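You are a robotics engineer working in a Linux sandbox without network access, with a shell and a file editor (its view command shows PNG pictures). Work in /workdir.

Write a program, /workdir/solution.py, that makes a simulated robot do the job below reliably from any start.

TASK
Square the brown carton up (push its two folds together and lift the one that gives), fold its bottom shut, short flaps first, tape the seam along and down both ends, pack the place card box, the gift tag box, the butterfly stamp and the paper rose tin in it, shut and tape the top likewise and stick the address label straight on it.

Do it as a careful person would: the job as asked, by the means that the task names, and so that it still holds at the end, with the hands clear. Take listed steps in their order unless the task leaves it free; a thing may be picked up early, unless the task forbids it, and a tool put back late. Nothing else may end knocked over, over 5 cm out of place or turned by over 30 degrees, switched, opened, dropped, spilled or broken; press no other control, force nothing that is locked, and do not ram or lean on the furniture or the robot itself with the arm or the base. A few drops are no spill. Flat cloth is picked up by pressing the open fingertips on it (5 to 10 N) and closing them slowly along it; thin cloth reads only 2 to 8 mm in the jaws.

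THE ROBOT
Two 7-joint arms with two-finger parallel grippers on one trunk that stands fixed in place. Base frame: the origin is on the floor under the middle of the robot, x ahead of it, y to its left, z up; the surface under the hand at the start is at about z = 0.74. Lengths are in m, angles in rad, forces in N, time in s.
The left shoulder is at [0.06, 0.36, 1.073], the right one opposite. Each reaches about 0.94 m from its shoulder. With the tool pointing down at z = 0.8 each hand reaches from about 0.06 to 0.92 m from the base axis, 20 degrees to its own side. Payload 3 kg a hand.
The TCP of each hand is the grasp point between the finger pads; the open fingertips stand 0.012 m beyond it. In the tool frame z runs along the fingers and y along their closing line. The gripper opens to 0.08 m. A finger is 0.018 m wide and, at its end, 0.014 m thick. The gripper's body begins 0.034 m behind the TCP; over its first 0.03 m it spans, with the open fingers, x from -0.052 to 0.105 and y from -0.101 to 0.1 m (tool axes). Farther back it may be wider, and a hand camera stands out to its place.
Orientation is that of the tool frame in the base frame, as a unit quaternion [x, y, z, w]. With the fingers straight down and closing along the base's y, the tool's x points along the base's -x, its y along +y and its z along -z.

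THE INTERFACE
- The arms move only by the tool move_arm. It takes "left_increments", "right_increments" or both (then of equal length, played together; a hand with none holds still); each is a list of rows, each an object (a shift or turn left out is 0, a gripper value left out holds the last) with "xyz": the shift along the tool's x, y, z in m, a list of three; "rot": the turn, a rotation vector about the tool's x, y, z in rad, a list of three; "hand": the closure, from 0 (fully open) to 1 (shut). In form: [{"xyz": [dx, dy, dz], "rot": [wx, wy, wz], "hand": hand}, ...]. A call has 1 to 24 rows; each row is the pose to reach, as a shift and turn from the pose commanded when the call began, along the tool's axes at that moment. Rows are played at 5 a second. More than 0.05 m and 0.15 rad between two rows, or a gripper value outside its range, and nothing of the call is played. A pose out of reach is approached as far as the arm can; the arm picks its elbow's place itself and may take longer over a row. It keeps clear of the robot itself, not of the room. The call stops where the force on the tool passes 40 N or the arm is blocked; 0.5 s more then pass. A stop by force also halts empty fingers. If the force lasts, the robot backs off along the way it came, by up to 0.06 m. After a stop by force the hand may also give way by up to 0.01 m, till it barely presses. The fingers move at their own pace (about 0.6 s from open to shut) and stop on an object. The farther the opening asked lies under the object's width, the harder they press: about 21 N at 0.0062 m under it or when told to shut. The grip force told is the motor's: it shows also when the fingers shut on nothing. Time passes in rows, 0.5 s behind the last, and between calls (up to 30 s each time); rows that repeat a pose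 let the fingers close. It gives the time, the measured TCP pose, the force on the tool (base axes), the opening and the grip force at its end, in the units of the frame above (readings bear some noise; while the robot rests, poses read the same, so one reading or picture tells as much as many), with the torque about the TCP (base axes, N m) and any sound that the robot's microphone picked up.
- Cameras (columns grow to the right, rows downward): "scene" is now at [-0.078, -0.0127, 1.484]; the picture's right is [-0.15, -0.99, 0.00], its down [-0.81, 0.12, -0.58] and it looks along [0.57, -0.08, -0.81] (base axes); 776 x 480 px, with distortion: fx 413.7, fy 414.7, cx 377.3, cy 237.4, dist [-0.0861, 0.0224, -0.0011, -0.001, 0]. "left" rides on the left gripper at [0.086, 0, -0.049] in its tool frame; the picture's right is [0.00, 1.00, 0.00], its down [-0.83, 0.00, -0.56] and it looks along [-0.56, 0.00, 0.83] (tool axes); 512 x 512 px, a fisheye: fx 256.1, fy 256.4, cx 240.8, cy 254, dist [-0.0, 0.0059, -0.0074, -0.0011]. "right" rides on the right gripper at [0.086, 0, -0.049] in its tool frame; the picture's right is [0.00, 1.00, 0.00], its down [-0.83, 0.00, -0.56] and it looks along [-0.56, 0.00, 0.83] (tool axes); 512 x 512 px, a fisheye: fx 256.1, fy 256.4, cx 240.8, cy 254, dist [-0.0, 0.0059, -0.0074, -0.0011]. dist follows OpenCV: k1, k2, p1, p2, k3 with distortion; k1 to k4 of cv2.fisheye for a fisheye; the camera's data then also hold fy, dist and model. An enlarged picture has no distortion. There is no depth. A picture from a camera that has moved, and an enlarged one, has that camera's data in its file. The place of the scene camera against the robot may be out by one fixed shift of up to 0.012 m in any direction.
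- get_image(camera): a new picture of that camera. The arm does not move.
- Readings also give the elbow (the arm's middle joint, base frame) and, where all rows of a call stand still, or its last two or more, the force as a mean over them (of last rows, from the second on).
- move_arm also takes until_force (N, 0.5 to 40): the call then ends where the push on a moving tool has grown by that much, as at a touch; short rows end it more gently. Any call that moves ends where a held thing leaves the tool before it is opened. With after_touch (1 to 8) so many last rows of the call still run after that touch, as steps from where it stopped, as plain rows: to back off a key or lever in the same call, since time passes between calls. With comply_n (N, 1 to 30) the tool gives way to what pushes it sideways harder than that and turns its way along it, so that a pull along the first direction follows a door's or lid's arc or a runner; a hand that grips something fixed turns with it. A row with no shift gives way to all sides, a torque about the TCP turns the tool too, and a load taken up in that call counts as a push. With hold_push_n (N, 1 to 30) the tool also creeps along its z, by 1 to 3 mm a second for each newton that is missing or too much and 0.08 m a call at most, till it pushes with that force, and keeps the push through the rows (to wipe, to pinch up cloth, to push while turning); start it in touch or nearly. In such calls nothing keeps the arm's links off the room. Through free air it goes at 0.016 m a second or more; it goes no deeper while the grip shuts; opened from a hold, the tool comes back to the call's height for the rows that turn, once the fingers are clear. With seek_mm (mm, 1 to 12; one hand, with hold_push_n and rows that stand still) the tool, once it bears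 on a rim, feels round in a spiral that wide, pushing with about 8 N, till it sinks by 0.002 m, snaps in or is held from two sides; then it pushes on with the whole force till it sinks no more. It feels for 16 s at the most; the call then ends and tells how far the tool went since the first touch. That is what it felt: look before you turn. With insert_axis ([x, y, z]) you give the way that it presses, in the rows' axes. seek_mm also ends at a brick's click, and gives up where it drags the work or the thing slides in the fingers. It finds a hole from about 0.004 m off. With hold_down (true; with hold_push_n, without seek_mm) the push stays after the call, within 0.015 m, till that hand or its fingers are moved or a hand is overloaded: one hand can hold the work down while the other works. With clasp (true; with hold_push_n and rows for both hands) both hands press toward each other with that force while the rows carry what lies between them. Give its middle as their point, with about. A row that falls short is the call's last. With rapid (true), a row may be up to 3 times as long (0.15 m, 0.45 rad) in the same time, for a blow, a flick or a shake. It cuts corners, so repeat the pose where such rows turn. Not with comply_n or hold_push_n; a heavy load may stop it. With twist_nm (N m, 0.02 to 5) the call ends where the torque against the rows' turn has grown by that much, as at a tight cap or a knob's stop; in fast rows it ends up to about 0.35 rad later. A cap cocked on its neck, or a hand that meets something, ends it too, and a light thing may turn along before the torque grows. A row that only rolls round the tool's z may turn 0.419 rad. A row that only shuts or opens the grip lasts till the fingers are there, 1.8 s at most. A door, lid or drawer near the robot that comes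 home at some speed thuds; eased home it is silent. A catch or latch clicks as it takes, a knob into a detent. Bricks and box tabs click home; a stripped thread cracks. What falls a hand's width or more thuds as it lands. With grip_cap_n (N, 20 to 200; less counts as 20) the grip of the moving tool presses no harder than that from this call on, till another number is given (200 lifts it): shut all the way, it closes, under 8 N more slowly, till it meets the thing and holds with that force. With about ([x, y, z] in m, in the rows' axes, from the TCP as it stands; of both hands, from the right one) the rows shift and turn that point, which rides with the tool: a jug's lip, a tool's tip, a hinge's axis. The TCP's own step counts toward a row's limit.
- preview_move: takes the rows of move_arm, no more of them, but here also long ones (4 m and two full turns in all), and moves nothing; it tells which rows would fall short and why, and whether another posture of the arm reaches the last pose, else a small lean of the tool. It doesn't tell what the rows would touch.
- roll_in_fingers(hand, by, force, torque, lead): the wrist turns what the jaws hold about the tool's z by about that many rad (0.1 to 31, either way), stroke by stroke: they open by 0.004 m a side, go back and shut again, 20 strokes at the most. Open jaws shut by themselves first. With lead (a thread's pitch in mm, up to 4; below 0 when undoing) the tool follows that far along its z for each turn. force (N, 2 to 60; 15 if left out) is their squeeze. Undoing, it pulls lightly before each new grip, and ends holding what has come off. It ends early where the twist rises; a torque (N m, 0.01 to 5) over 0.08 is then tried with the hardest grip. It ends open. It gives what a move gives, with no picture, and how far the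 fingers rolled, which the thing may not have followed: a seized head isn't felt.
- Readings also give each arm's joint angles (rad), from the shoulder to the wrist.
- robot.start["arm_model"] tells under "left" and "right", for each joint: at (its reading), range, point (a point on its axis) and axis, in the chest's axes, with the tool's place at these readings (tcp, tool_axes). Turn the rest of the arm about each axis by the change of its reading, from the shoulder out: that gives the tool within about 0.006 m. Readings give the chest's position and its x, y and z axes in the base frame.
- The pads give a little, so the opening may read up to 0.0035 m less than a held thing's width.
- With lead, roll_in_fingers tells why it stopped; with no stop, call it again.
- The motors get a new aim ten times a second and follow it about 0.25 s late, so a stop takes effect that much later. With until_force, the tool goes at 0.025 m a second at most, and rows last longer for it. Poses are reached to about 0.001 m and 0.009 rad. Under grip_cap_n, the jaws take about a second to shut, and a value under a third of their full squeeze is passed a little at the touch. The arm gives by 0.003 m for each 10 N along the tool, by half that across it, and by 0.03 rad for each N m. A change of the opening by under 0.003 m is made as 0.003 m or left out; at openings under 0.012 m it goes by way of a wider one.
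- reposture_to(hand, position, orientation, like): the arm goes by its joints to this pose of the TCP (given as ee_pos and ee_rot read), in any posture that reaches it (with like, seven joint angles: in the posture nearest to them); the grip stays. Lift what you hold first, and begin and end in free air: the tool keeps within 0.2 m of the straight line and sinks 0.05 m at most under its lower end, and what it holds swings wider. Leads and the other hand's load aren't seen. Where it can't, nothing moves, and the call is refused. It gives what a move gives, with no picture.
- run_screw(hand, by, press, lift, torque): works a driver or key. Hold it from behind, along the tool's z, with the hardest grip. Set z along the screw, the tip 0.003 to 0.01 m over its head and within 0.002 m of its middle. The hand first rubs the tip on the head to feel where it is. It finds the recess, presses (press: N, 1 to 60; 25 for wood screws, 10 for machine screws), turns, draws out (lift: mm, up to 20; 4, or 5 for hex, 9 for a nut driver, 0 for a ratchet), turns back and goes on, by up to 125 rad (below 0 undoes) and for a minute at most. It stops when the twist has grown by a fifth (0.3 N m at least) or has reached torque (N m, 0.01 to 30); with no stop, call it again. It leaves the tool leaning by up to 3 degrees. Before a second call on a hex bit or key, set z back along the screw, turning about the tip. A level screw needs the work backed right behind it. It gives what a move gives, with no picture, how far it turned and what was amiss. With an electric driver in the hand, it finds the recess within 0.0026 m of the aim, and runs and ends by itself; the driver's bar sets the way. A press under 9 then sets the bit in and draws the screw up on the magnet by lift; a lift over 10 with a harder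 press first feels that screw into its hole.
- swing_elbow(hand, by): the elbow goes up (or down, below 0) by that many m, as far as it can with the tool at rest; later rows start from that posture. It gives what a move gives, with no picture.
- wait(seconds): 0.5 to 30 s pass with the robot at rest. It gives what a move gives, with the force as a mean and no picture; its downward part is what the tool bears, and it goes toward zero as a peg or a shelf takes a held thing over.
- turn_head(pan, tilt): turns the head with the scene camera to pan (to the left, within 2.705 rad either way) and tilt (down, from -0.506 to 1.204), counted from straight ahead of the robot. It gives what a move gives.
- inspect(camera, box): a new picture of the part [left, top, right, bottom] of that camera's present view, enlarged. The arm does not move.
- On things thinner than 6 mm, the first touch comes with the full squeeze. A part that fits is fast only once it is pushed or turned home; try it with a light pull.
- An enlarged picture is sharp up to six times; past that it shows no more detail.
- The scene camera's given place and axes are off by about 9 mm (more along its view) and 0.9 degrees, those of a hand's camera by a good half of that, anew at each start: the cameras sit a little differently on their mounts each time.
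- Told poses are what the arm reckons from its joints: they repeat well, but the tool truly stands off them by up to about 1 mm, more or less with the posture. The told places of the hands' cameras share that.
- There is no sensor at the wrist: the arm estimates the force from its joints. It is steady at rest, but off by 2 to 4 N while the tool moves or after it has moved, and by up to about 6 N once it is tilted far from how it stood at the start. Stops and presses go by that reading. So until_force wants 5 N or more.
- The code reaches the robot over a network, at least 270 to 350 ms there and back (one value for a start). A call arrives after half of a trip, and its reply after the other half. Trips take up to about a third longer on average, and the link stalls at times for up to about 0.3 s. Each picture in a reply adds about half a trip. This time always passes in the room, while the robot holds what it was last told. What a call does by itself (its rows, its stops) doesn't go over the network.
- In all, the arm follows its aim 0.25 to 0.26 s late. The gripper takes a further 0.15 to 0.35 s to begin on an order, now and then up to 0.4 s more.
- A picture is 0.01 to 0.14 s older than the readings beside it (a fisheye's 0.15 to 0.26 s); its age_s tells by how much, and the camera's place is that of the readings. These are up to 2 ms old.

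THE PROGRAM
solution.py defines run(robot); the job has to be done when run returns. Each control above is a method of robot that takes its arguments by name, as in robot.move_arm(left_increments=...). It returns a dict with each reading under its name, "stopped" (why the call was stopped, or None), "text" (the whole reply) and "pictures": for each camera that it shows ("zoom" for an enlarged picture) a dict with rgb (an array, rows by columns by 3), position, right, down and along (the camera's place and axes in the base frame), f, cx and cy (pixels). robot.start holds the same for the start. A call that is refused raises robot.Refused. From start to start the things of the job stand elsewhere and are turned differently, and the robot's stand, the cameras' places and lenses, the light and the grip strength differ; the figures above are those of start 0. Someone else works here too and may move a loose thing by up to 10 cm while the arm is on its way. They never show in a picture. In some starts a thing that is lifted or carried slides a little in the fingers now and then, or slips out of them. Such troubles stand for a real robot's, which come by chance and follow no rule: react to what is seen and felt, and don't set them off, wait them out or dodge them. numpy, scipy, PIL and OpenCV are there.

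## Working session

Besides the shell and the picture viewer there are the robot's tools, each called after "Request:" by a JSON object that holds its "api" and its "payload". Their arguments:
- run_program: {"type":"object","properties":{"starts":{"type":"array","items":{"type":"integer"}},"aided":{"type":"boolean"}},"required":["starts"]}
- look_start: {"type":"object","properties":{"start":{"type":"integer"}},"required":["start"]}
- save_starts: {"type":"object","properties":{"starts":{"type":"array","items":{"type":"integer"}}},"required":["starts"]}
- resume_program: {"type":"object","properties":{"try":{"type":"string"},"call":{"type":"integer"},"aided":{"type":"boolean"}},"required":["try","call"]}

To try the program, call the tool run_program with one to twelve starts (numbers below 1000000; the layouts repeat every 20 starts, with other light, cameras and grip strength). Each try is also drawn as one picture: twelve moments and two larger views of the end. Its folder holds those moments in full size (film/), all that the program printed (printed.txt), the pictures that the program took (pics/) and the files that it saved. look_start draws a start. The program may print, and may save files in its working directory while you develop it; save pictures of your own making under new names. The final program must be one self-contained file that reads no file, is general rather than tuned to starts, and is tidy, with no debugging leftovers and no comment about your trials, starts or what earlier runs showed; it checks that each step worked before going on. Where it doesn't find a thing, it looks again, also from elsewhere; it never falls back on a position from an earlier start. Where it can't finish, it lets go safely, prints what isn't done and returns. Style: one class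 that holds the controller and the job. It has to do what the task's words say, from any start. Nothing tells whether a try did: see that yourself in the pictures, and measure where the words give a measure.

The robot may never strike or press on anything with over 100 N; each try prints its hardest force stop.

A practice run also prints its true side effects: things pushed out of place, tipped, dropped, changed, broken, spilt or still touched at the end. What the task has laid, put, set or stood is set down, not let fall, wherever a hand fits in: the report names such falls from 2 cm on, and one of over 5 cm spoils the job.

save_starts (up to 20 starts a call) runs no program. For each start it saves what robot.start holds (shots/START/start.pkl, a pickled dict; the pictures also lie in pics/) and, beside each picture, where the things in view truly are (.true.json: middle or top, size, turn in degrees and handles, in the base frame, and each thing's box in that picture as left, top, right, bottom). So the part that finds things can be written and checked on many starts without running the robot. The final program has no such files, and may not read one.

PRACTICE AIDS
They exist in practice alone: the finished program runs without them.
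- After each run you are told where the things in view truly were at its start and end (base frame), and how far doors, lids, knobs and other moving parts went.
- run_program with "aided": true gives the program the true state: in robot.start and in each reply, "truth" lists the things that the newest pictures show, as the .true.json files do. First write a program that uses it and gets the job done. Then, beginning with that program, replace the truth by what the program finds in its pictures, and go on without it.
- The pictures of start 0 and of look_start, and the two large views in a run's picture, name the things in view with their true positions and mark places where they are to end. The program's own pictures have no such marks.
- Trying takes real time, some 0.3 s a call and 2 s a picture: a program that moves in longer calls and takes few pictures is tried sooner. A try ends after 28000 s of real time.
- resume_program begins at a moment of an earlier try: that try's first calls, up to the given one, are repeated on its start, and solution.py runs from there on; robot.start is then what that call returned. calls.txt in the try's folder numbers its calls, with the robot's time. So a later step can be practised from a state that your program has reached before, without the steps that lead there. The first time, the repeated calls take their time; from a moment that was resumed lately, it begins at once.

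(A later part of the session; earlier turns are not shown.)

```bash
cd /workdir && cat src/22_find.py src/90_run.py
```

```text
    def look(self, camera, near=None):
        """A picture with its camera's place put right; the scene camera's is enlarged if a place is given."""
        if near is None:
            picture = dict(self.call('get_image', camera=camera)['pictures'][camera])
        else:
            columns, rows = self.project(self.scene, near[:3] + 0.1 * Z)
            height, width = self.scene['rgb'].shape[:2]
            left, top = int(np.clip(columns - 150, 0, width - 300)), int(np.clip(rows - 110, 0, height - 220))
            box = [left, top, left + 300, top + 220]
            picture = dict(self.call('inspect', camera=camera, box=box)['pictures']['zoom'])
        shift, spin = self.mounts[camera]
        picture['position'] = picture['position'] + (self.pose(camera)[1].apply(shift) if camera in SIDE else shift)
        picture.update({axis: spin.apply(picture[axis]) for axis in AXES})
        if camera not in self.whites:
            self.whites[camera] = self.white_of(picture)
        picture['white'] = self.whites[camera]
        if camera == 'scene' and near is None:
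            self.scene = picture
        return picture

    def silhouette(self, picture, corners):
        """The outline that the carton shows in a picture if it has these corners."""
        place, rows = self.places['carton'], []
        eye = turn(Z, -place[3]).apply(picture['position'] - place[:3])
        pixels = np.float32(self.project(picture, spot(place, corners)).T)
        ring = corners[cv2.convexHull(pixels, returnPoints=False).ravel()]
        for start, end in zip(ring, np.roll(ring, -1, axis=0)):
            normal = unit(np.cross(end - start, start - eye))
            normal *= np.sign(normal @ (start - corners.mean(0)))
            count = int(np.linalg.norm(end - start) / 0.012)
            rows += [[*point, *normal, 0] for point in np.linspace(start, end, count + 2)[1:-1]]
        return 'brown', np.array(rows)

    def see(self, name, picture, reach=0.12, shown=1.0):
        """Finds a thing near where it was, else within reach of there. Tells whether it shows.

        shown is the share of it that is expected to be in view."""
        turned, least = SEARCH[name]
        looks = [self.silhouette(picture, shape) for shape in self.shapes] if name == 'carton' else [LOOKS[name]]

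        def near(place):
            return max((self.fit(picture, look, place, (0.015, 0.015, 0, min(turned, 8)), 0.005) for look in looks),
                       key=lambda fitted: fitted[1])

        place, score = near(self.places[name])
        if score < 0.65 or apart(place, self.places[name]) > 0.014:
            look = looks[len(looks) // 2]
            step = 0.005 + 0.045 * np.hypot(look[1][:, 0], look[1][:, 1]).max()
            other, better = near(self.fit(picture, look, self.places[name], (reach, reach, 0, turned), step)[0])
            if better > score + 0.03:
                place, score = other, better
        if score >= least * shown:
            self.places[name] = place
        return score >= least * shown

    def view(self, hand, name):
        """The step from which a hand's camera looks down on a thing."""
        middle = spot(self.places[name], LOOKS[name][1][:, :3].mean(0) if name in LOOKS else (0, 0, 0))
        return {hand: (np.array([max(middle[0] + 0.03, 0.42), middle[1], 0.94 if name in LOOKS else 1.1]), DOWN)}

    def find(self, name):
        """Finds a thing with the scene camera, and failing that with the hands drawn aside or from above."""
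        if self.see(name, self.look('scene', self.places[name])):
            return self.places[name]
        self.rest()
        if not self.see(name, self.look('scene'), 0.2):
            hand = 'left' if self.places[name][1] > 0.05 else 'right'
            self.move(shifted(self.view(hand, name), 0.12 * Z))
            shows = self.see(name, self.look(hand), 0.2)
            self.rest()
            if not shows:
                raise RuntimeError(f'the {name} is not to be seen')
        return self.places[name]

    def lie(self, picture, reach, step):
        """Finds the stray thing within reach, on the table or on the board. Tells which look fits, and how well."""
        fits = {name: self.fit(picture, LOOKS[name], self.places[self.stray],
                               (reach, reach, 0, 180 if self.stray == 'gun' else turned), step)
                for name, (turned, _) in SEARCH.items() if name.endswith(self.stray)}
        name = max(fits, key=lambda name: fits[name][1])
        place = self.places[name] = self.places[self.stray] = fits[name][0]
        place[2] = TABLE + BULK['board'][0][4] * (self.on_board(place[None])[0] > 0)
        return name, fits[name][1]

    def find_stray(self):
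        """Finds what has slipped out of a hand and puts it right, so that it can be gripped again."""
        if self.stray == 'gun':
            name, _ = self.lie(self.look('scene'), 0.25, 0.012)
            if self.room(self.beads(LOOKS[name][1]), self.find(name)[None], ['table edge'])[0] < -0.15:
                raise RuntimeError('the gun has fallen off the table')
            self.right_gun(name)
        elif self.shows_outside():
            self.lay_flat()
        elif self.room(UNDERFOOT, self.places[self.stray][None], ['open carton'])[0] < 0.01:
            del self.places[self.stray]  # it slipped over the carton and has dropped in
        else:
            raise RuntimeError(f'the {self.stray} is not to be seen')
        self.stray = None

    def calibrate_hand(self, hand, earlier):
        """Finds how a hand's camera sits on its mount from the open fingers' pads, which stay dark in two pictures."""
        picture, (point, attitude) = self.look(hand), self.pose(hand)
        picture['rgb'] = np.maximum(picture['rgb'], earlier['rgb'])
        picture.update({axis: attitude.inv().apply(picture[axis]) for axis in AXES},
                       position=attitude.inv().apply(picture['position'] - point))
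        place, score = self.fit(picture, LOOKS['finger pads'], np.zeros(4), (0.014, 0.011, 0.014, 0), 0.001)
        if score < 0.6:
            raise RuntimeError(f'the {hand} finger pads do not show')
        self.mounts[hand] = (self.mounts[hand][0] - place[:3], Rotation.identity())

    def calibrate_scene(self, names):
        """Shifts and turns the scene camera until it shows these things where the hands' cameras found them."""
        picture, true, shown = self.look('scene'), [], []
        for name in names:
            place, score = self.fit(picture, LOOKS[name], self.places[name], (0.04, 0.04, 0, 3), 0.005)
            if score >= SEARCH[name][1]:
                points = LOOKS[name][1][::4, :3] if name not in GOODS else [(0, 0, GOODS[name][2])] * 3
                true.append(spot(self.places[name], points))
                shown.append(self.project(picture, spot(place, points)))

        def misses(mount):
            moved = {**picture, **{axis: Rotation.from_rotvec(mount[3:]).apply(picture[axis]) for axis in AXES},
                     'position': picture['position'] + mount[:3]}
            return np.append(self.project(moved, np.vstack(true)) - np.hstack(shown), mount / 0.012)

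        mount = least_squares(misses, np.zeros(6), x_scale=0.01, loss='soft_l1').x
        self.mounts['scene'] = (mount[:3], Rotation.from_rotvec(mount[3:]))

    def sweep(self):
        """Finds all things in one picture of the scene, each where it belongs beside the flat carton."""
        picture, missing = self.look('scene'), []
        self.places['flat carton'] = np.array([0.5, 0.1, TABLE, 0])
        for name, beside, offset, reach in (
                ('flat carton', 'flat carton', (0, 0, 0), 0.3), ('gun', 'flat carton', (-0.05, -0.38, 0), 0.2),
                ('feeder', 'flat carton', (0, -0.56, 0), 0.22), ('board', 'flat carton', (0.07, 0.33, 0), 0.2),
                ('leaflet', 'flat carton', (0.24, -0.05, 0), 0.16), ('table edge', 'flat carton', (-0.17, 0, 0), 0.1),
                *((name, 'board', (0, 0, 0.006), 0.2) for name in GOODS)):
            self.places[name] = np.append(self.places[beside][:3] + offset, 0)
            if not self.see(name, picture, reach):
                missing.append(name)
        self.places['label'] = max((self.fit(picture, LOOKS['label'], self.places['feeder'] + (0, 0, 0, quarter),
                                             (0.02, 0.02, 0, 12), 0.005) for quarter in (-90, 0, 90)),
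                                   key=lambda found: found[1])[0]
        return missing

    def survey(self):
        """Finds all things from afar, measures them from close by and calibrates the cameras."""
        self.call('turn_head', pan=0.0, tilt=0.95)
        self.rest()
        missing = self.sweep()
        for name in missing:
            self.find(name)
        earlier = {hand: self.look(hand) for hand in SIDE}
        views = {**self.view('left', 'board'), **self.view('right', 'gun')}
        self.move({hand: (np.append(point[:2], 1.08), DOWN) for hand, (point, _) in views.items()}, views, gap=0.08)
        measured = []
        for hand, names in (('left', ('board', *GOODS)), ('right', ('gun', 'label'))):
            self.calibrate_hand(hand, earlier[hand])
            picture = self.look(hand)
            measured += [name for name in names if self.see(name, picture, 0.12)]
        self.move(shifted(views, 0.1 * Z), self.view('right', 'flat carton'))
        if self.see('flat carton', self.look('right')):
            measured.append('flat carton')
        self.rest()
        self.calibrate_scene(measured)
        picture = self.look('scene')
        for name in set(self.places) - set(measured):
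            self.see(name, picture, 0.04)
        self.places['feeder'] = self.places['label']
        beyond = (0.6, self.places['feeder'][1] - 0.42, TABLE, 0)
        self.wall = self.fit(picture, LOOKS['wall'], beyond, (0, 0.13, 0, 2), 0.005)[0][1]
        self.gun_home = self.gun_left = self.places['gun']

    # ------------------------------------------------------------------ the job

    def steps(self):
        """What is to be done, each step with its actions. An action that fails can be begun again."""
        return [('find the things', self.survey),
                ('square the carton up', self.make_room, self.square_up),
                ('stand it bottom up', self.stand_up),
                ('fold the bottom shut', lambda: self.fold_flaps(BOTTOM_UP, 0)),
                ('tape the bottom', *self.taping(BOTTOM_UP)),
                ('turn the carton over', self.lay_down, self.set_upright),
                ('spread the top flaps', self.spread_flaps),
                *((f'pack the {name}', lambda name=name: self.pack(name)) for name in GOODS),
                ('fold the top shut', lambda: self.fold_flaps(UPRIGHT, SPREAD)),
                ('tape the top', *self.taping(UPRIGHT), self.tidy_gun),
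                ('stick the label on', self.lay_label, self.smooth_label)]

    def let_go(self):
        """Puts back what the hands carry, lets go of all else and takes them away."""
        for hand in SIDE:
            name = self.held.get(hand)
            if name == 'gun':
                self.shift([hand], 0.06 * Z - 0.06 * heading(self.places['carton'][3] + 90), pace=0.01)
                self.put_gun_down()
            elif name in GOODS:
                self.put_back(name)
            elif name is None:
                self.shift([hand], 0.02 * Z, pace=0.005, gap=min(self.gap(hand) + 0.015, 0.08), roughly=True)
        if 'left' in self.held:
            self.release_flaps()
        self.rest()

    def put_label_back(self, hand):
        place = within(self.places['feeder'], (0.02, 0, 0, 0))
        self.make_way(hand)
        self.hover(place, self.laying(hand)[0], 0.02, None)
        self.play(place, *self.laying(hand), pace=0.005)
        self.release_label(hand, place)
        self.rest()

    def attempt(self, action):
        self.jams = []
        for _ in range(3):
            try:
                if self.stray:
                    self.find_stray()
                action()
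                return True
            except RuntimeError as trouble:
                if not self.recover(trouble):
                    break
        return False

    def recover(self, trouble):
        print(f'Trouble: {trouble}.')
        for _ in range(3):
            try:
                self.let_go()
                return True
            except RuntimeError as error:
                print(f'Trouble in letting go: {error}.')
        return False

    def run(self):
        steps = self.steps()
        while steps and all(self.attempt(action) for action in steps[0][1:]):
            steps.pop(0)
        for hand in [hand for hand, name in self.held.items() if name == 'label']:
            self.attempt(lambda: self.put_label_back(hand))
        print('Not done: ' + ', '.join(step[0] for step in steps) + '.' if steps else 'The job is done.')


def run(robot):
    CartonPacker(robot).run()
```

```bash
cd /workdir && cat src/25_room.py src/30_poses.py; cat dev/x39.py; cat tools/off.py
```

```text
    # ------------------------------------------------------------------ finding room

    @staticmethod
    def swept(steps, balls=HAND):
        """The balls that the hands fill in these steps."""
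        return np.vstack([np.c_[point + attitude.apply(balls[:, :3]), balls[:, 3]]
                          for step in steps for point, attitude in step.values()])

    @staticmethod
    def beads(outline):
        return np.c_[outline[:, :3], np.zeros(len(outline))]

    def around_carton(self):
        return (BULK.keys() & self.places.keys()) - {'flat carton', 'carton', 'site', 'table edge'}

    @staticmethod
    def clearance(balls, places, there, blocks):
        """How far balls that are put at each of the places stay from blocks: 0.03 at most, below 0 if they overlap."""
        least = np.full(len(places), 0.03)
        origins = (places[:, 0] - there[0] + 1j * (places[:, 1] - there[1])) * np.exp(-1j * np.radians(there[3]))
        spins = np.exp(1j * np.radians(places[:, 3] - there[3]))
        for x0, x1, y0, y1, height in blocks:
            over = np.maximum(places[0, 2] + balls[:, 2] - there[2] - height, 0)
            low = over - balls[:, 3] < 0.03
            if low.any():
                points = origins[:, None] + spins[:, None] * (balls[low, 0] + 1j * balls[low, 1])
                beside = np.abs(points - np.clip(points.real, x0, x1) - 1j * np.clip(points.imag, y0, y1))
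                inside = np.min([points.real - x0, x1 - points.real, points.imag - y0, y1 - points.imag], axis=0)
                away = np.hypot(beside, over[low]) - np.maximum(inside, 0) * (over[low] == 0)
                least = np.minimum(least, (away - balls[low, 3]).min(1))
        return least

    def room(self, balls, places, names):
        """How far balls of a thing's frame stay from the named things, with that thing at each of the places."""
        return np.min([self.clearance(balls, places, self.places[name.replace('open ', '')], BULK[name])
                       for name in names], axis=0)

    def room_to_grip(self, step, opening, places, names):
        """The room that the hand has to take a step with its fingers that far open."""
        fingertips = [(x, y * (opening / 2 + 0.007), 0.005, 0.007) for x in (-0.004, 0.004) for y in (-1, 1)]
        return self.room(self.swept([step, backed(step, 0.04)], np.vstack([HAND, fingertips])), places, names)

    def on_board(self, places):
        """How far the places are in from the board's edge."""
        return -self.room(UNDERFOOT, places, ['board'])

    def room_left(self, name, places, balls):
        """How far balls of the base frame stay from a thing if that is put at each of the places."""
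        origins = -np.exp(-1j * np.radians(places[:, 3])) * (places[:, 0] + 1j * places[:, 1])
        return self.clearance(balls, np.c_[origins.real, origins.imag, -places[:, 2:]], np.zeros(4), BULK[name])

    def room_to_slide(self, outline, start, places, names):
        """The room that an outline has at each of the places, and on its straight way there."""
        return np.min([self.room(self.beads(outline), start + share * (places - start), names) + leeway
                       for share, leeway in ((0.33, 0.008), (0.67, 0.008), (1, 0.002))], axis=0)

    @staticmethod
    def cramp(steps, places, least):
        """By how much a wrist comes nearer to its shoulder than least, if the hands take the steps at each place."""
        origins, spins = places[:, 0] + 1j * places[:, 1], np.exp(1j * np.radians(places[:, 3]))
        spans = [np.abs(origins + spins * complex(*(point + attitude.apply(WRIST))[:2])
                        - complex(SHOULDER[0], SIDE[hand] * SHOULDER[1]))
                 for step in steps for hand, (point, attitude) in step.items()]
        return np.maximum(least - np.min(spans, axis=0), 0)

    @staticmethod
    def roomiest(places, room, strain):
        """The place with the most room for the least strain. The last few millimetres of room count most."""
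        return places[np.argmax(np.minimum(room, 0.02) + 4 * np.minimum(room - 0.008, 0) - strain)]

    @staticmethod
    def grid(place, x, y, yaw):
        """All places that lie off a place by one of the offsets each in x, y and yaw."""
        return place + np.stack(np.meshgrid(x, y, 0, yaw), -1).reshape(-1, 4)

    # ------------------------------------------------------------------ steps, in the frame of the thing worked on

    @staticmethod
    def inward(hand, point, tilt, roll=0):
        """The fingertips' edge at a point, the fingers tilted from straight down toward the other hand."""
        side = SIDE[hand]
        return bring(TIP_EDGE, point, turn(Y, roll) * turn(X, -side * tilt) * frame(-Z, -side * Y))

    def on_flat(self, height):
        """Both hands on top of the flat carton."""
        return {'left': self.inward('left', (0.035, 0.09, height - 0.0045), 0),
                'right': self.inward('right', (0.035, -0.225, height), 0)}

    def at_folds(self, angle, squeeze, right_tilt=8, left_angle=0, left_tilt=8, shift=0):
        """The fingertips in the two folds, the right one raised by an angle round the crease between them."""
        crease = np.array([0, shift - 0.11, 0.0037])
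        return {'left': self.inward('left', crease + turn(X, left_angle).apply(Y) * (0.22 - squeeze), left_tilt),
                'right': self.inward('right', crease - turn(X, -angle).apply(Y) * (0.15 - squeeze), right_tilt)}

    def raising(self):
        return [self.at_folds(*row) for row in (
            (1.8, -0.009), (1.8, 0.009), (6, 0.009), (12, 0.007), (20, 0.004), (30, 0.002),
            (40, 0.0015, 20, 3, 30, -0.01), (52, 0.0015, 19, 6, 48, -0.025), (65, 0.0015, 12, 8, 58, -0.04),
            (78, 0.002, 6, 9, 63, -0.05), (92, 0.0035, 0, 9, 65, -0.05))]

    def overbending(self):
        bending = [(angle, np.interp(angle, (106, 127), (0.0035, 0.002)), -3)
                   for angle in (99, 106, 113, 120, 127, 133)]
        easing = [(angle, (angle - 100) * 4e-5, 0) for angle in (125, 115, 105, 95, 84)]
        return [{'right': self.at_folds(*row, shift=-0.05)['right']} for row in bending + easing]

    def squaring(self):
        """The steps that need room beside the flat carton."""
        return self.raising() + [shifted(self.clasp(STAND_UP, 0, 0.02), y * Y) for y in (-0.055, -0.085)]

    def clasp(self, hold, angle, gap, lift=0.0):
        """Both hands at the end walls of a carton that has rolled by an angle and is lifted off the table."""
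        (x0, x1, z0, z1), (x, z), roll = hold
        spin = turn(Y, angle)
        height = lift - spin.apply([(a, 0, b) for a in (x0, x1) for b in (z0, z1)])[:, 2].min()
        point = spin.apply((x, 0, z)) + height * Z
        return {hand: self.inward(hand, point + side * (END + gap) * Y, 83, roll + angle)
                for hand, side in SIDE.items()}

    @staticmethod
    def at_short_flaps(hinge, angle, radius, tilt, face=1):
        """The inner finger of each open hand on the outer (1) or inner (-1) face of a short flap."""
        step = {}
        for hand, side in SIDE.items():
            attitude = turn(X, -side * tilt) * DOWN
            along, normal = turn(X, side * angle).apply([Z, side * face * Y])
            rim = min((TIP - side * y * Y for y in (0.04, 0.054)), key=lambda part: attitude.apply(part) @ normal)
            middle = TIP - side * 0.047 * Y
            lead = 0.003 + attitude.apply(middle - rim) @ normal
            step[hand] = bring(middle, (0, side * 0.11, hinge) + radius * along + lead * normal, attitude)
        return step

    @staticmethod
    def at_long_flaps(hinge, angle, radius, tilt, face=1):
        """The left hand on the far long flap and the right hand on the near one."""
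        step = {}
        for hand, side in SIDE.items():
            along, normal = turn(Y, -side * angle).apply([Z, side * face * X])
            lead = 0.003 + 0.0088 * abs(np.cos(np.radians(angle + tilt)))
            step[hand] = bring(TIP, (side * 0.076, 0, hinge + 0.004) + radius * along + lead * normal,
                               turn(Y, side * tilt) * DOWN)
        return step

    @staticmethod
    def beside_long_flaps(hinge, spread):
        """The fingers just outside the edges of the long flaps, which lean out by an angle."""
        reach = 0.101 + 0.076 * np.sin(np.radians(spread))
        return {hand: bring(TIP, (side * reach, 0, hinge + 0.043), turn(Y, side * (15 - spread / 3)) * DOWN)
                for hand, side in SIDE.items()}

    @staticmethod
    def at_corners(diagonal, height, gap):
        """Two opposite corners of the carton, each between the half-open fingers of a hand."""
        step = {}
        for hand, side in SIDE.items():
            corner, out = side * np.array([diagonal * FLANK, END, 0]), side * unit((diagonal, 1, 0))
            step[hand] = bring(TIP, corner + (gap - 0.0162) * out + height * Z, frame(-Z, out))
        return step

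    @staticmethod
    def on_seam(top):
        return {'left': bring(0 * TIP, (0, 0.07, top), turn(X, -25) * frame(-Z, Y))}

    @staticmethod
    def at_gun(tilt, point):
        """The right hand on the gun's handle, its camera toward the nose."""
        return {'right': (np.array(point, float), turn(Y, -tilt) * frame(-Z, X))}

    @staticmethod
    def on_handle():
        """The right hand on the top of the gun's handle, where it passes over the label feeder, leaning forward."""
        return {'right': (np.array([0.043, 0, 0.0475]), turn(Y, 15) * DOWN)}

    @staticmethod
    def at_butt(facing, angle=0):
        """The right hand on the butt of a gun raised about its nose, the camera toward that (1) or away (-1)."""
        lean = np.interp(angle, (0, 40), (0 if facing > 0 else -18, HANG))
        return {'right': (NOSE + turn(Y, angle).apply(BUTT - NOSE), turn(Y, -lean) * frame(-Z, facing * X))}

    @staticmethod
    def hanging(facing, lean):
        """The right hand high over the gun's place, the gun hanging from it by its butt."""
        return {'right': (BUTT + (0.1, 0, 0.36), turn(Y, -lean) * frame(-Z, facing * X))}

    @staticmethod
    def at_goods(name):
        """The left hand across a thing, pitched so that its camera stays above the carton's wall."""
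        pitch, along, _, _ = STOWAGE[name]
        return {'left': (np.array([along, 0, GOODS[name][2] - 0.003]), turn(Y, -pitch) * frame(-Z, X))}

    @staticmethod
    def on_top(hand, point, yaw, tilt):
        """The shut fingertips on a point, the hand leaning toward its camera by an angle."""
        return {hand: bring(TIP + np.sign(tilt) * (TIP_EDGE - TIP), point, turn(Z, yaw) * DOWN * turn(Y, -tilt))}

    @staticmethod
    def at_label(hand, along, height):
        """The fingertips over the label's middle line, slanting so that they close across its faces.

        The left hand comes in askew, which keeps its wrist off the right shoulder."""
        part, skew = (TIP - 0.007 * X, -30) if hand == 'left' else (TIP, 0)
        return {hand: bring(part, (along, 0, FEEDER + height), turn(Y, 55) * turn(Z, skew) * frame(X, -Y))}

    @staticmethod
    def on_label(hand, along, height, tilt=0):
        """The fingertips on the label's middle line, the hand leaning out over its free end."""
        return {hand: bring(TIP, (along, 0, FEEDER + height), turn(Y, tilt) * frame(-Z, X))}

    def with_roller(self, along, height, lean):
        """The right hand with the gun's roller over the seam, at a distance right of the middle."""
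        gun = turn(X, lean) * Rotation.from_matrix(np.c_[-Z, Y, X])
        point, attitude = self.at_gun(*GUN_HELD)['right']
        return {'right': ((0, -along, height) + gun.apply(point - ROLLER), gun * attitude)}



def EXTRA(s):
    rng = np.random.default_rng(int(abs(s.places['gun'][0]) * 1e6)); target = list(GOODS)[int(s.places['gun'][1] * 1e6) % 4]
    def rel(n):
        t = s.truth[n]; return '%s %s' % (n[:5], np.round(np.r_[turn(Z, -s.places['carton'][3]).apply(t['centre'] - s.places['carton'][:3]) * 1e3, wrap((t['yaw'] or 0) - s.places['carton'][3] + 90, 180), t.get('tilt', 0)]))
    def peek():
        s.hover(s.places['carton'], {'left': (np.array([0.03, 0.06, 0.3]), DOWN)}, 0, 0.08); s.look('left'); s.rest(); s.look('scene')
    for n in GOODS:
        _, _, x, z = STOWAGE[n]; stowed = placed(np.array([x, 0, z, 180]), s.at_goods(n))
        try:
            s.take(n)
            goal = placed(s.places['carton'], shifted(stowed, (0.2 - z) * Z)); above = overhead(goal, 1.05)
            s.rise(goal, 1.05); s.prepare('left', above['left'], [goal])
            rows = rows_through({'left': s.aim['left']}, [above, above, goal])
            ys = np.array([turn(Z, -s.places['carton'][3]).apply(r['left'][0] - s.places['carton'][:3])[1] for r in rows])
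            ks = np.flatnonzero(ys < 0.11) if n == target else np.flatnonzero((ys > 0.13) & (ys < 0.26))
            k = int(rng.choice(ks)) if len(ks) else 0
            inc = s.increments(['left'], rows[:k + 2])
            for r in inc['left_increments'][max(k - 1, 0):]: r['hand'] = 0.1
            s.call('move_arm', **inc); s.aim['left'] = s.pose('left')
            print('DROP', n, 'row', k, 'of', len(rows), 'y %.3f' % ys[k], s.aim['left'][0]); s.grip('left', 0)
        except RuntimeError as e:
            s.let_go()
        keep = dict(s.places); peek(); print('  LIES', rel(n)); s.dump('d' + n[:2])
        ok = s.attempt(lambda: None); print('  FOUND', ok, 'IN' if n not in s.places else 'OUT')
        ok = ok and s.attempt(lambda: s.pack(n)); peek(); print('  PACKED', ok, *[rel(m) for m in GOODS if m not in s.places])
        if not ok: return
    print('FOLD', s.attempt(lambda: s.fold_flaps(UPRIGHT, SPREAD)), s.folds())
    s.attempt(lambda: s.hold_shut(UPRIGHT)); print('HELD', s.folds(), s.force('left')); s.let_go()
import sys,glob,json,pickle,time
from PIL import Image
exec(''.join(open(f).read() for f in sorted(glob.glob('/workdir/src/*.py'))))
np.set_printoptions(precision=3,suppress=True,linewidth=200)
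def packer(run,stage):
    s=CartonPacker.__new__(CartonPacker); s.held={}; s.shapes=[]; s.dir=glob.glob('/workdir/runs/%s*'%run)[0]
    d,_,s.truth=pickle.load(open(s.dir+'/state_%s.pkl'%stage,'rb')); s.__dict__.update(d); return s
def picture(s,name,camera='scene',attitude=None):
    f=glob.glob(s.dir+'/pics/%s*.png'%name)[0]; p=json.load(open(f[:-4]+'.json')); p={k:np.array(v) if isinstance(v,list) else v for k,v in p.items()}
    p['rgb']=np.array(Image.open(f).convert('RGB')); shift,spin=s.mounts[camera]
    if camera!='scene':
        M=np.c_[p['right'],p['down'],p['along']]@np.linalg.inv(np.array([[0,1,0],[-.83,0,-.56],[-.56,0,.83]]).T); shift=M@shift; p['attitude']=Rotation.from_matrix(M)
    p['position']=p['position']+shift; p.update({a:spin.apply(p[a]) for a in AXES}); p['white']=s.whites[camera]; return p
def draw(s,p,pts,im=None,col=(0,255,0)):
    im=p['rgb'].copy() if im is None else im
    for c,r in s.project(p,pts).T: cv2.circle(im,(int(round(c)),int(round(r))),1,col,-1)
    return im
def save(ims,cols=2,sc=1):
    ims=[cv2.resize(i,None,fx=sc,fy=sc,interpolation=cv2.INTER_AREA) for i in ims]; h=max(i.shape[0] for i in ims); w=max(i.shape[1] for i in ims)
    M=np.zeros((h*-(-len(ims)//cols),w*cols,3),np.uint8)
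    for k,i in enumerate(ims): M[k//cols*h:k//cols*h+i.shape[0],k%cols*w:k%cols*w+i.shape[1]]=i
    Image.fromarray(M).save('/tmp/m.png')
def fk(arms,h,q):
    arm=arms[h]; spin,shift,pts=np.eye(3),np.array([0,0,1.073]),[]
    for point,axis,a in zip(arm['point'],arm['axis'],np.array(q)-arm['at']):
        pts.append(shift+spin@point); spin=spin@Rotation.from_rotvec(a*unit(axis)).as_matrix(); shift=pts[-1]-spin@point
    return shift+spin@arm['tcp'],Rotation.from_matrix(spin@np.transpose(arm['tool_axes'])),np.array(pts)
```

```bash
cd /workdir && cat src/00_head.py src/20_see.py
```

```text
"""Squares up, tapes, packs and labels a carton with two arms.

Lengths are in m and angles in degrees (joint angles in rad). A hand's pose is (position, Rotation) and a step
is {hand: pose}. A thing's place is (x, y, z, yaw), with z the level that it stands on. The carton's own frame
has y along its seam, so that x points away from the robot at a yaw of 0.
"""
import re

import cv2
import numpy as np
from scipy.ndimage import map_coordinates, median_filter
from scipy.optimize import least_squares
from scipy.spatial.transform import Rotation

X, Y, Z = np.eye(3)
SIDE = {'left': 1, 'right': -1}
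OTHER = {'left': 'right', 'right': 'left'}
AXES = ('right', 'down', 'along')
TABLE = 0.74
SHOULDER = np.array([0.06, 0.36, 1.073])  # the left one
END, FLANK = 0.113, 0.078  # half the carton's length and width
BOTTOM_UP, UPRIGHT = 0.127, 0.053  # how high the middle of its walls is, standing on its flaps or on its bottom
HINGE, LID = 0.0465, 0.053  # how far the short flaps' creases and the shut flaps' faces are from that middle
FEEDER = 0.075  # how high the label lies in its own frame
DROOP = 0.01  # how much lower the gun's handle is when the gun lies upside down
SPREAD = 44  # how far long flaps lean out after they have been bent level
TIP, TIP_EDGE, WRIST = np.array([(0, 0, 0.0123), (0.0088, 0, 0.0123), (0, 0, -0.207)])  # in the tool frame


def unit(v):
    return np.asarray(v, float) / np.linalg.norm(v)


def turn(axis, angle):
    return Rotation.from_rotvec(unit(axis) * np.radians(angle))


def heading(yaw):
    return turn(Z, yaw).apply(X)


def wrap(angle, period=360):
    return (angle + period / 2) % period - period / 2


def frame(z, x):
    """The tool frame with its fingers along z and its camera toward x."""
    z = unit(z)
    x = unit(x - z * (x @ z))
    return Rotation.from_matrix(np.c_[x, np.cross(z, x), z])


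DOWN = frame(-Z, -X)


def bring(part, point, attitude):
    """The pose that brings a part of the tool to a point."""
    return np.asarray(point, float) - attitude.apply(part), attitude


def blend(pose, other, share):
    """The pose at a share of the straight way from one pose to another."""
    spin = (pose[1].inv() * other[1]).as_rotvec()
    return pose[0] + share * (other[0] - pose[0]), pose[1] * Rotation.from_rotvec(share * spin)


def rows_through(start, steps, pace=0.045):
    """Rows that take the hands from one step through others in straight lines, by pace m at the most."""
    last, rows = start, []
    for step in steps:
        goal = {**last, **step}
        count = max(1, *(int(np.ceil(max(np.linalg.norm(goal[hand][0] - point) / pace,
                                         (attitude.inv() * goal[hand][1]).magnitude() / 0.14)))
                         for hand, (point, attitude) in last.items()))
        rows += [{hand: blend(last[hand], goal[hand], k / count) for hand in start} for k in range(1, count + 1)]
        last = rows[-1]
    return rows


def apart(place, other):
    """The distance between places, with a degree of yaw counted as 2 mm."""
    return np.linalg.norm((place - other) * (1, 1, 0, 0.002), axis=-1)


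def spot(place, points):
    """Points of a thing's frame in the base frame."""
    return place[:3] + turn(Z, place[3]).apply(points)


def placed(place, step):
    """A step of a thing's frame in the base frame."""
    return {hand: (spot(place, point), turn(Z, place[3]) * attitude) for hand, (point, attitude) in step.items()}


def course(place, steps):
    return [placed(place, step) for step in steps]


def within(place, inner):
    """A place of a thing's frame in the base frame."""
    return np.append(spot(place, inner[:3]), place[3] + inner[3])


def shifted(step, shift):
    return {hand: (point + shift, attitude) for hand, (point, attitude) in step.items()}


def backed(step, way):
    """A step drawn back along the fingers."""
    return {hand: bring(way * Z, *pose) for hand, pose in step.items()}


def wrist(hand, pose):
    """Where the wrist is from its shoulder."""
    return pose[0] + pose[1].apply(WRIST) - SHOULDER * (1, SIDE[hand], 1)


def overhead(step, height=1.05):
    """A step raised to a height, and drawn forward or inward where a wrist would be too near a shoulder."""
    raised = {}
    for hand, (point, attitude) in step.items():
        x, y, _ = wrist(hand, (point, attitude))
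        clear_x, clear_y = np.sqrt(np.maximum(0.36 ** 2 - np.square([y, x]), 0))
        forward, inward = max(clear_x - x, 0), max(clear_y - SIDE[hand] * y - 2 * SHOULDER[1], 0)
        raised[hand] = (point + (forward, SIDE[hand] * inward, max(height - point[2], 0)), attitude)
    return raised


def edge(start, end, z, drop=0.0, count=8):
    """Outline rows (point, outward normal, height of the face below) of an edge with the thing on its left."""
    (x0, y0), (x1, y1) = start, end
    normal = unit([y1 - y0, x0 - x1, 0])
    return np.array([[x0 + (x1 - x0) * t, y0 + (y1 - y0) * t, z, *normal, drop]
                     for t in (np.arange(count) + 1) / (count + 1)])


def block(x0, x1, y0, y1, z, drop=0.0, count=8):
    corners = [(x0, y0), (x1, y0), (x1, y1), (x0, y1)]
    return np.vstack([edge(corners[i - 1], corners[i], z, drop, count) for i in range(4)])


def disc(x, y, radius, z, drop=0.0, count=24):
    normals = [heading(360 * k / count) for k in range(count)]
    return np.array([[x + radius * n[0], y + radius * n[1], z, *n, drop] for n in normals])


def lying(reach, *angles):
    """Corners of the carton on its side, for each angle of its end walls. Its middle counts where it is held."""
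    return [np.array([(x, y - 0.8 * up[1], 0.003 + z) + k * up for x in (-BOTTOM_UP, reach) for k in (0, 1)
                      for y, z in ((-END, 0), (END, 0), (-0.108, 0.006 * k - 0.003), (0.108, 0.006 * k - 0.003))])
            for up in (turn(X, -angle).apply(-0.15 * Y) for angle in angles)]


def standing(mid, fold, short_flaps=False):
    """Corners of the standing carton for each shear that it may have.

    Its long flaps are folded in by an angle, and its short ones may still stand up."""
    rim = (0.0765 - 0.075 * np.sin(np.radians(fold)), 0.108, mid + 0.051 + 0.075 * np.cos(np.radians(fold)))
    corners = [rim] + [(x, y, z) for x, y in ((FLANK, 0.108), (0.073, END)) for z in (0.002, mid + 0.05)]
    if short_flaps:
        corners.append((0.072, END, mid + 0.122))
    return [np.array([(a * x, b * y + shear * a * x, z) for x, y, z in corners for a in (-1, 1) for b in (-1, 1)])
            for shear in (-0.04, 0, 0.04)]


def leaning(outline, angle):
    """An outline drawn on a sheet that rises along x at that angle."""
    rise = turn(Y, -angle)
    return np.c_[rise.apply(outline[:, :3]), rise.apply(outline[:, 3:6]), outline[:, 6]]


def handle(end):
    """The outline of the gun's handle, from its butt to where it goes out of sight."""
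    return np.vstack([edge((-0.055, -0.011), (end, -0.011), 0.04, 0.022),
                      edge((end, 0.011), (-0.055, 0.011), 0.04, 0.022),
                      edge((-0.0615, 0.008), (-0.0615, -0.008), 0.039, 0.02)])


# What is looked for: its colour and its outline in its own frame.
LOOKS = {
    'flat carton': ('brown', np.vstack([
        edge((0.127, -0.26), (0.127, -0.04), 0.011, 0.008, 9), edge((0.127, -0.04), (0.127, 0.11), 0.004, 0.004, 6),
        edge((-0.127, 0.11), (-0.127, -0.11), 0.006, 0.006, 9), edge((-0.125, -0.11), (-0.125, -0.26), 0.009, 0.005, 6),
        edge((0.05, 0.111), (-0.05, 0.111), 0.008, 0.008, 10),
        edge((-0.05, -0.261), (0.05, -0.261), 0.012, 0.008, 10)])),
    'gun': ('red', np.vstack([handle(0.07), disc(0.1268, 0.026, 0.036, 0.054)])),
    'upturned gun': ('red', leaning(np.vstack([handle(0.04), disc(0.1268, -0.026, 0.036, 0.053, count=36)[22:33]]), 5.5)
                     - DROOP * np.eye(7)[2]),
    'label': ('light', np.vstack([
        edge((-0.025, -0.038), (0.057, -0.038), 0.075), edge((0.057, -0.038), (0.057, 0.038), 0.075),
        edge((0.057, 0.038), (-0.025, 0.038), 0.075)])),
    'laid label': ('light', block(-0.057, 0.057, -0.038, 0.038, FEEDER)),
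    'feeder': ('dark', block(-0.039, 0.079, -0.06, 0.06, 0.075, 0.075)),
    'board': ('dark', block(-0.095, 0.095, -0.13, 0.13, 0.006, 0.006)),
    'table edge': ('light', edge((0, 0.4), (0, -0.4), 0, count=40)),
    'wall': ('dark', edge((0.4, 0), (-0.25, 0), 0, count=50)),
    'leaflet': ('brown', leaning(np.vstack([
        disc(0.049, 0.104, 0.04, 0, count=12), block(0.006, 0.079, -0.146, -0.049, 0, count=3)]
        + [disc(0.138, y, 0.036, 0, count=10) for y in (0.15, 0.05, -0.05)]), 67)),
    'place card box': ('purple', block(-0.05, 0.05, -0.0275, 0.0275, 0.032, 0.032)),
    'gift tag box': ('green', block(-0.0425, 0.0425, -0.025, 0.025, 0.028, 0.028)),
    'butterfly stamp': ('brown red', block(-0.025, 0.025, -0.025, 0.025, 0.026, 0.022)),
    'paper rose tin': ('pink', disc(0, 0, 0.026, 0.032, 0.032)),
    'finger pads': ('dark', np.vstack([
        edge((0.0063, 0.041), (0.0063, 0.051), 0.0123, count=5),
        edge((-0.0055, 0.04), (0.0063, 0.04), 0.0123, count=5),
        edge((0.0063, -0.051), (0.0063, -0.041), 0.0123, count=5),
        edge((0.0063, -0.04), (-0.0055, -0.04), 0.0123, count=5)])),
}
# By how much each may be turned from where it is expected, and the least share of its outline that has to show.
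SEARCH = {'flat carton': (40, 0.3), 'carton': (30, 0.38), 'gun': (35, 0.45), 'upturned gun': (35, 0.45),
          'label': (15, 0.6), 'laid label': (30, 0.4), 'feeder': (45, 0.35), 'board': (90, 0.35),
          'table edge': (15, 0.4), 'leaflet': (25, 0.15), 'place card box': (90, 0.35), 'gift tag box': (90, 0.22),
          'butterfly stamp': (45, 0.4), 'paper rose tin': (0, 0.35)}
# Hue (degrees from red toward yellow) and the saturation from which a pixel counts fully.
HUES = {'brown': (31, 0.35), 'red': (0, 0.45), 'purple': (-94, 0.13), 'green': (90, 0.16), 'pink': (-24, 0.25)}

# What is packed, in order: its length, width and height.
GOODS = {'place card box': (0.1, 0.055, 0.032), 'gift tag box': (0.085, 0.05, 0.028),
         'butterfly stamp': (0.05, 0.05, 0.026), 'paper rose tin': (0.052, 0.052, 0.032)}
SPARE = 0.016  # how much wider than that the fingers open

LOOKS.update({f'tipped {name}': (LOOKS[name][0], block(-a / 2, a / 2, -c / 2, c / 2, 0.94 * b, 0.9 * b))
              for name, (a, b, c) in GOODS.items()})
SEARCH.update({f'tipped {name}': (90, 0.22) for name in GOODS})

# How each is packed: the hand's pitch, where it grips along the thing, and the thing's x and z in the carton.
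# The hand fits in on the middle line only, and the short flaps swing in beside it, so the things are stacked.
STOWAGE = {'place card box': (30, 0.014, -0.012, 0.003), 'gift tag box': (25, 0, -0.012, 0.035),
           'butterfly stamp': (25, 0, -0.04, 0.063), 'paper rose tin': (10, 0, 0.016, 0.063)}

# How the carton is clasped for each quarter turn: its extent (x from, x to, z from, z to) about the middle of its
# walls, the point (x, z) on the end walls that is held, and the roll of the hands at the start.
STAND_UP = ((-0.127, 0.127, -0.078, 0.078), (-0.018, 0.045), -45)
LAY_DOWN = ((-0.078, 0.078, -0.127, 0.053), (-0.045, 0.018), -45)
SET_UPRIGHT = ((-0.127, 0.053, -0.078, 0.078), (-0.052, 0.046), -90)
# The hand's tilt and grasp point, in the gun's frame, at which the palm keeps the heavy nose from sinking.
GUN_HELD = (34.2, (0.057, 0, 0.0378))
GUN_SPAN = 0.31  # how far from its shoulder the wrist has to be for that
HANDLE = 0.022
HANG = 40  # how far from plumb the pads' friction holds a gun that hangs by its butt
ROLLER, NOSE, BUTT = np.array([(0.2357, -0.0314, 0.029), (0.247, 0, 0), (-0.045, 0, 0.029)])
# The label's place in the carton's frame: along the seam, in the middle of the front flap, by then the far one.
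LABEL_PLACE = np.array([0.038, 0, UPRIGHT + LID - FEEDER, 90])

# The joint angles at rest, from the shoulder out, and the leeway at a limit over which its strain falls to a third.
AT_REST = (-1.58, 0.59, 1.7, 2.04, -0.62, 1.26, 0.37)
LEEWAY = 0.1

# The room that things take, as blocks (x from, x to, y from, y to, height) in their own frames.
BULK = {
    'gun': [(-0.063, 0.08, -0.012, 0.012, 0.044), (0.075, 0.179, 0.004, 0.048, 0.058),
            (0.09, 0.164, -0.012, 0.064, 0.058), (0.105, 0.149, -0.026, 0.078, 0.058),
            (0.16, 0.247, -0.044, 0.0, 0.056)],
    'flat carton': [(-0.127, 0.127, -0.26, 0.11, 0.012)],
    'carton': [(-FLANK, FLANK, -END, END, 0.22)],
    'open carton': [(-0.13, 0.13, -0.108, 0.108, 0.157), (-FLANK, FLANK, -0.117, 0.117, 0.177)],
    'site': [(-x, x, -y, y, 0) for x, y in ((0.137, 0.05), (0.1, 0.1), (0.05, 0.137))],
    'feeder': [(-0.057, 0.079, -0.06, 0.06, 0.077)],
    'board': [(-0.095, 0.095, -0.13, 0.13, 0.006)],
    'table edge': [(-1, 0, -1, 1, 0)],
    'leaflet': [(0.014 * k, 0.2, -0.21, 0.21, 0.033 * (k + 1)) for k in range(8)],
    **{name: [(-a / 2, a / 2, -b / 2, b / 2, c)] for name, (a, b, c) in GOODS.items()},
}
GUN_FOOT = np.vstack([block(*part[:4], 0, count=3) for part in BULK['gun']])
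UNDERFOOT = np.array([(0, 0, -0.01, 0)])  # a point below a thing's middle, which lies inside whatever it stands on
# What may have to be dragged: the outline on which it slides, and the point on its top that is pressed.
DRAGGED = {'gun': (GUN_FOOT, (0.12, 0, 0.058)), 'upturned gun': (GUN_FOOT[:, :3] * (1, -1, 1), (0.12, 0, 0.058)),
           **{name: (outline[:, :3] * (1, 1, 0), outline[:, :3].mean(0))
              for name, (_, outline) in LOOKS.items() if name.endswith(tuple(GOODS))}}
# The hand and the wrist as balls (x, y, z, radius) in the tool frame.
HAND = np.array([(0, y, 0, 0.012) for y in (-0.025, 0.025)]
                + [(0, y, z, 0.026) for y in (-0.08, -0.04, 0, 0.04, 0.08) for z in (-0.057, -0.084)]
                + [(-0.036, 0, -0.055, 0.018), (0.09, 0, -0.065, 0.023)]
                + [(0, y, -0.128, 0.028) for y in (-0.075, -0.05, 0.05, 0.075)]
                + [(0, 0, -z, 0.045) for z in (0.13, 0.17, 0.21, 0.25)])


    # ------------------------------------------------------------------ seeing

    @staticmethod
    def project(picture, points):
        """Columns and rows at which points of the base frame show."""
        rays = points - picture['position']
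        x, y, z = (rays @ picture[axis] for axis in AXES)
        k = picture.get('dist')
        if picture.get('model') == 'fisheye':
            r = np.hypot(x, y) + 1e-9
            t = np.arctan2(r, z)
            t2 = t * t
            gain = t * (1 + t2 * (k[0] + t2 * (k[1] + t2 * (k[2] + t2 * k[3])))) / r
            x, y = x * gain, y * gain
        else:
            x, y = x / np.maximum(z, 1e-3), y / np.maximum(z, 1e-3)
            if k is not None:
                r2 = np.minimum(x * x + y * y, 2.0)
                gain = 1 + r2 * (k[0] + r2 * (k[1] + r2 * k[4]))
                x, y = (x * gain + 2 * k[2] * x * y + k[3] * (r2 + 2 * x * x),
                        y * gain + k[2] * (r2 + 2 * y * y) + 2 * k[3] * x * y)
        return np.array([picture['cx'] + picture['f'] * x, picture['cy'] + picture.get('fy', picture['f']) * y])

    def sample(self, picture, image, points):
        columns, rows = self.project(picture, points)
        return map_coordinates(image, [rows, columns], order=1, mode='nearest')

    def white_of(self, picture):
        """The colour that the table has in this picture."""
        grid = np.array([[x, y, TABLE] for x in np.arange(0.35, 0.85, 0.01) for y in np.arange(-0.7, 0.7, 0.01)])
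        columns, rows = np.round(self.project(picture, grid)).astype(int)
        height, width = picture['rgb'].shape[:2]
        seen = (columns >= 0) & (columns < width) & (rows >= 0) & (rows < height)
        pixels = picture['rgb'][rows[seen], columns[seen]].astype(np.float32)
        pixels = pixels[(pixels.max(1) < 252) & (pixels.min(1) > 0.72 * pixels.max(1))]
        return np.median(pixels[pixels.sum(1) >= np.median(pixels.sum(1))], axis=0)

    @staticmethod
    def layer(picture, colour):
        """An image that rises by about 1 across the border of a patch of that colour, or of those colours."""
        rgb = cv2.GaussianBlur(picture['rgb'].astype(np.float32), (0, 0), 0.7) / picture['white']
        value = rgb.mean(2)
        if colour in ('light', 'dark'):
            light = np.log(value + 0.25) / 0.6
            return cv2.morphologyEx(light, cv2.MORPH_CLOSE, np.ones((5, 5))) if colour == 'light' else -light
        red, green, blue = np.moveaxis(rgb, 2, 0)
        chroma = (red - (green + blue) / 2 + 0.866j * (green - blue)) / (value + 0.1)
        tints = [chroma * np.exp(-1j * np.radians(hue)) / full for hue, full in map(HUES.get, colour.split())]
        return np.clip(np.max([tint.real - 1.6 * np.abs(tint.imag) for tint in tints], axis=0), 0, 1)

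    def fit(self, picture, look, place, span, step=0.008):
        """Moves an outline within span of a place, in ever finer steps, to where it borders its colour best.

        Returns that place and the share of the outline that the picture bears out."""
        colour, outline = look
        image, rim = self.layer(picture, colour), self.places.get('table edge')
        place, span = np.array(place, float), np.array(span, float)
        radius = np.hypot(outline[:, 0], outline[:, 1]).max()
        pixel = np.linalg.norm(place[:3] + outline[:, :3].mean(0) - picture['position']) / picture['f']
        slack = max(min(step, 0.005), pixel)

        def scores(places, depth):
            spin = np.exp(1j * np.radians(places[:, 3:]))
            points = (outline[:, 0] + 1j * outline[:, 1]) * spin + places[:, :1] + 1j * places[:, 1:2]
            normals = (outline[:, 3] + 1j * outline[:, 4]) * spin
            facing = ((complex(*picture['position'][:2]) - points) / normals).real > 0
            points = np.dstack([points.real, points.imag, outline[:, 2] - facing * outline[:, 6] + places[:, 2:3]])
            normals = depth * np.dstack([normals.real, normals.imag, outline[:, 5] + 0 * normals.real])
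            rise = self.sample(picture, image, points - normals) - self.sample(picture, image, points + normals)
            if 'brown' in colour and rim is not None:  # the table's front is brown as well
                rise *= (points + normals - rim[:3]) @ heading(rim[3]) > 0.002
            return np.clip(rise, -1, 1).mean(1)

        while step > 0.0002:
            steps = np.array([step, step, step, np.degrees(step / radius)])
            axes = [np.arange(-n, n + 1) * s for n, s in zip(np.ceil(span / steps - 1e-6), steps)]
            places = place + np.stack(np.meshgrid(*axes), -1).reshape(-1, 4)
            batches = np.array_split(places, len(places) // 4000 + 1)
            depths = {max(0.8 * step, pixel), max(0.8 * step, slack)}
            totals = np.concatenate([sum(scores(batch, depth) for depth in depths) for batch in batches])
            place = places[totals.argmax()]
            span, step = np.where(span > 0, 1.5 * steps, 0), step / 2
        return place, scores(place[None], max(0.003, 2 * pixel))[0]
```

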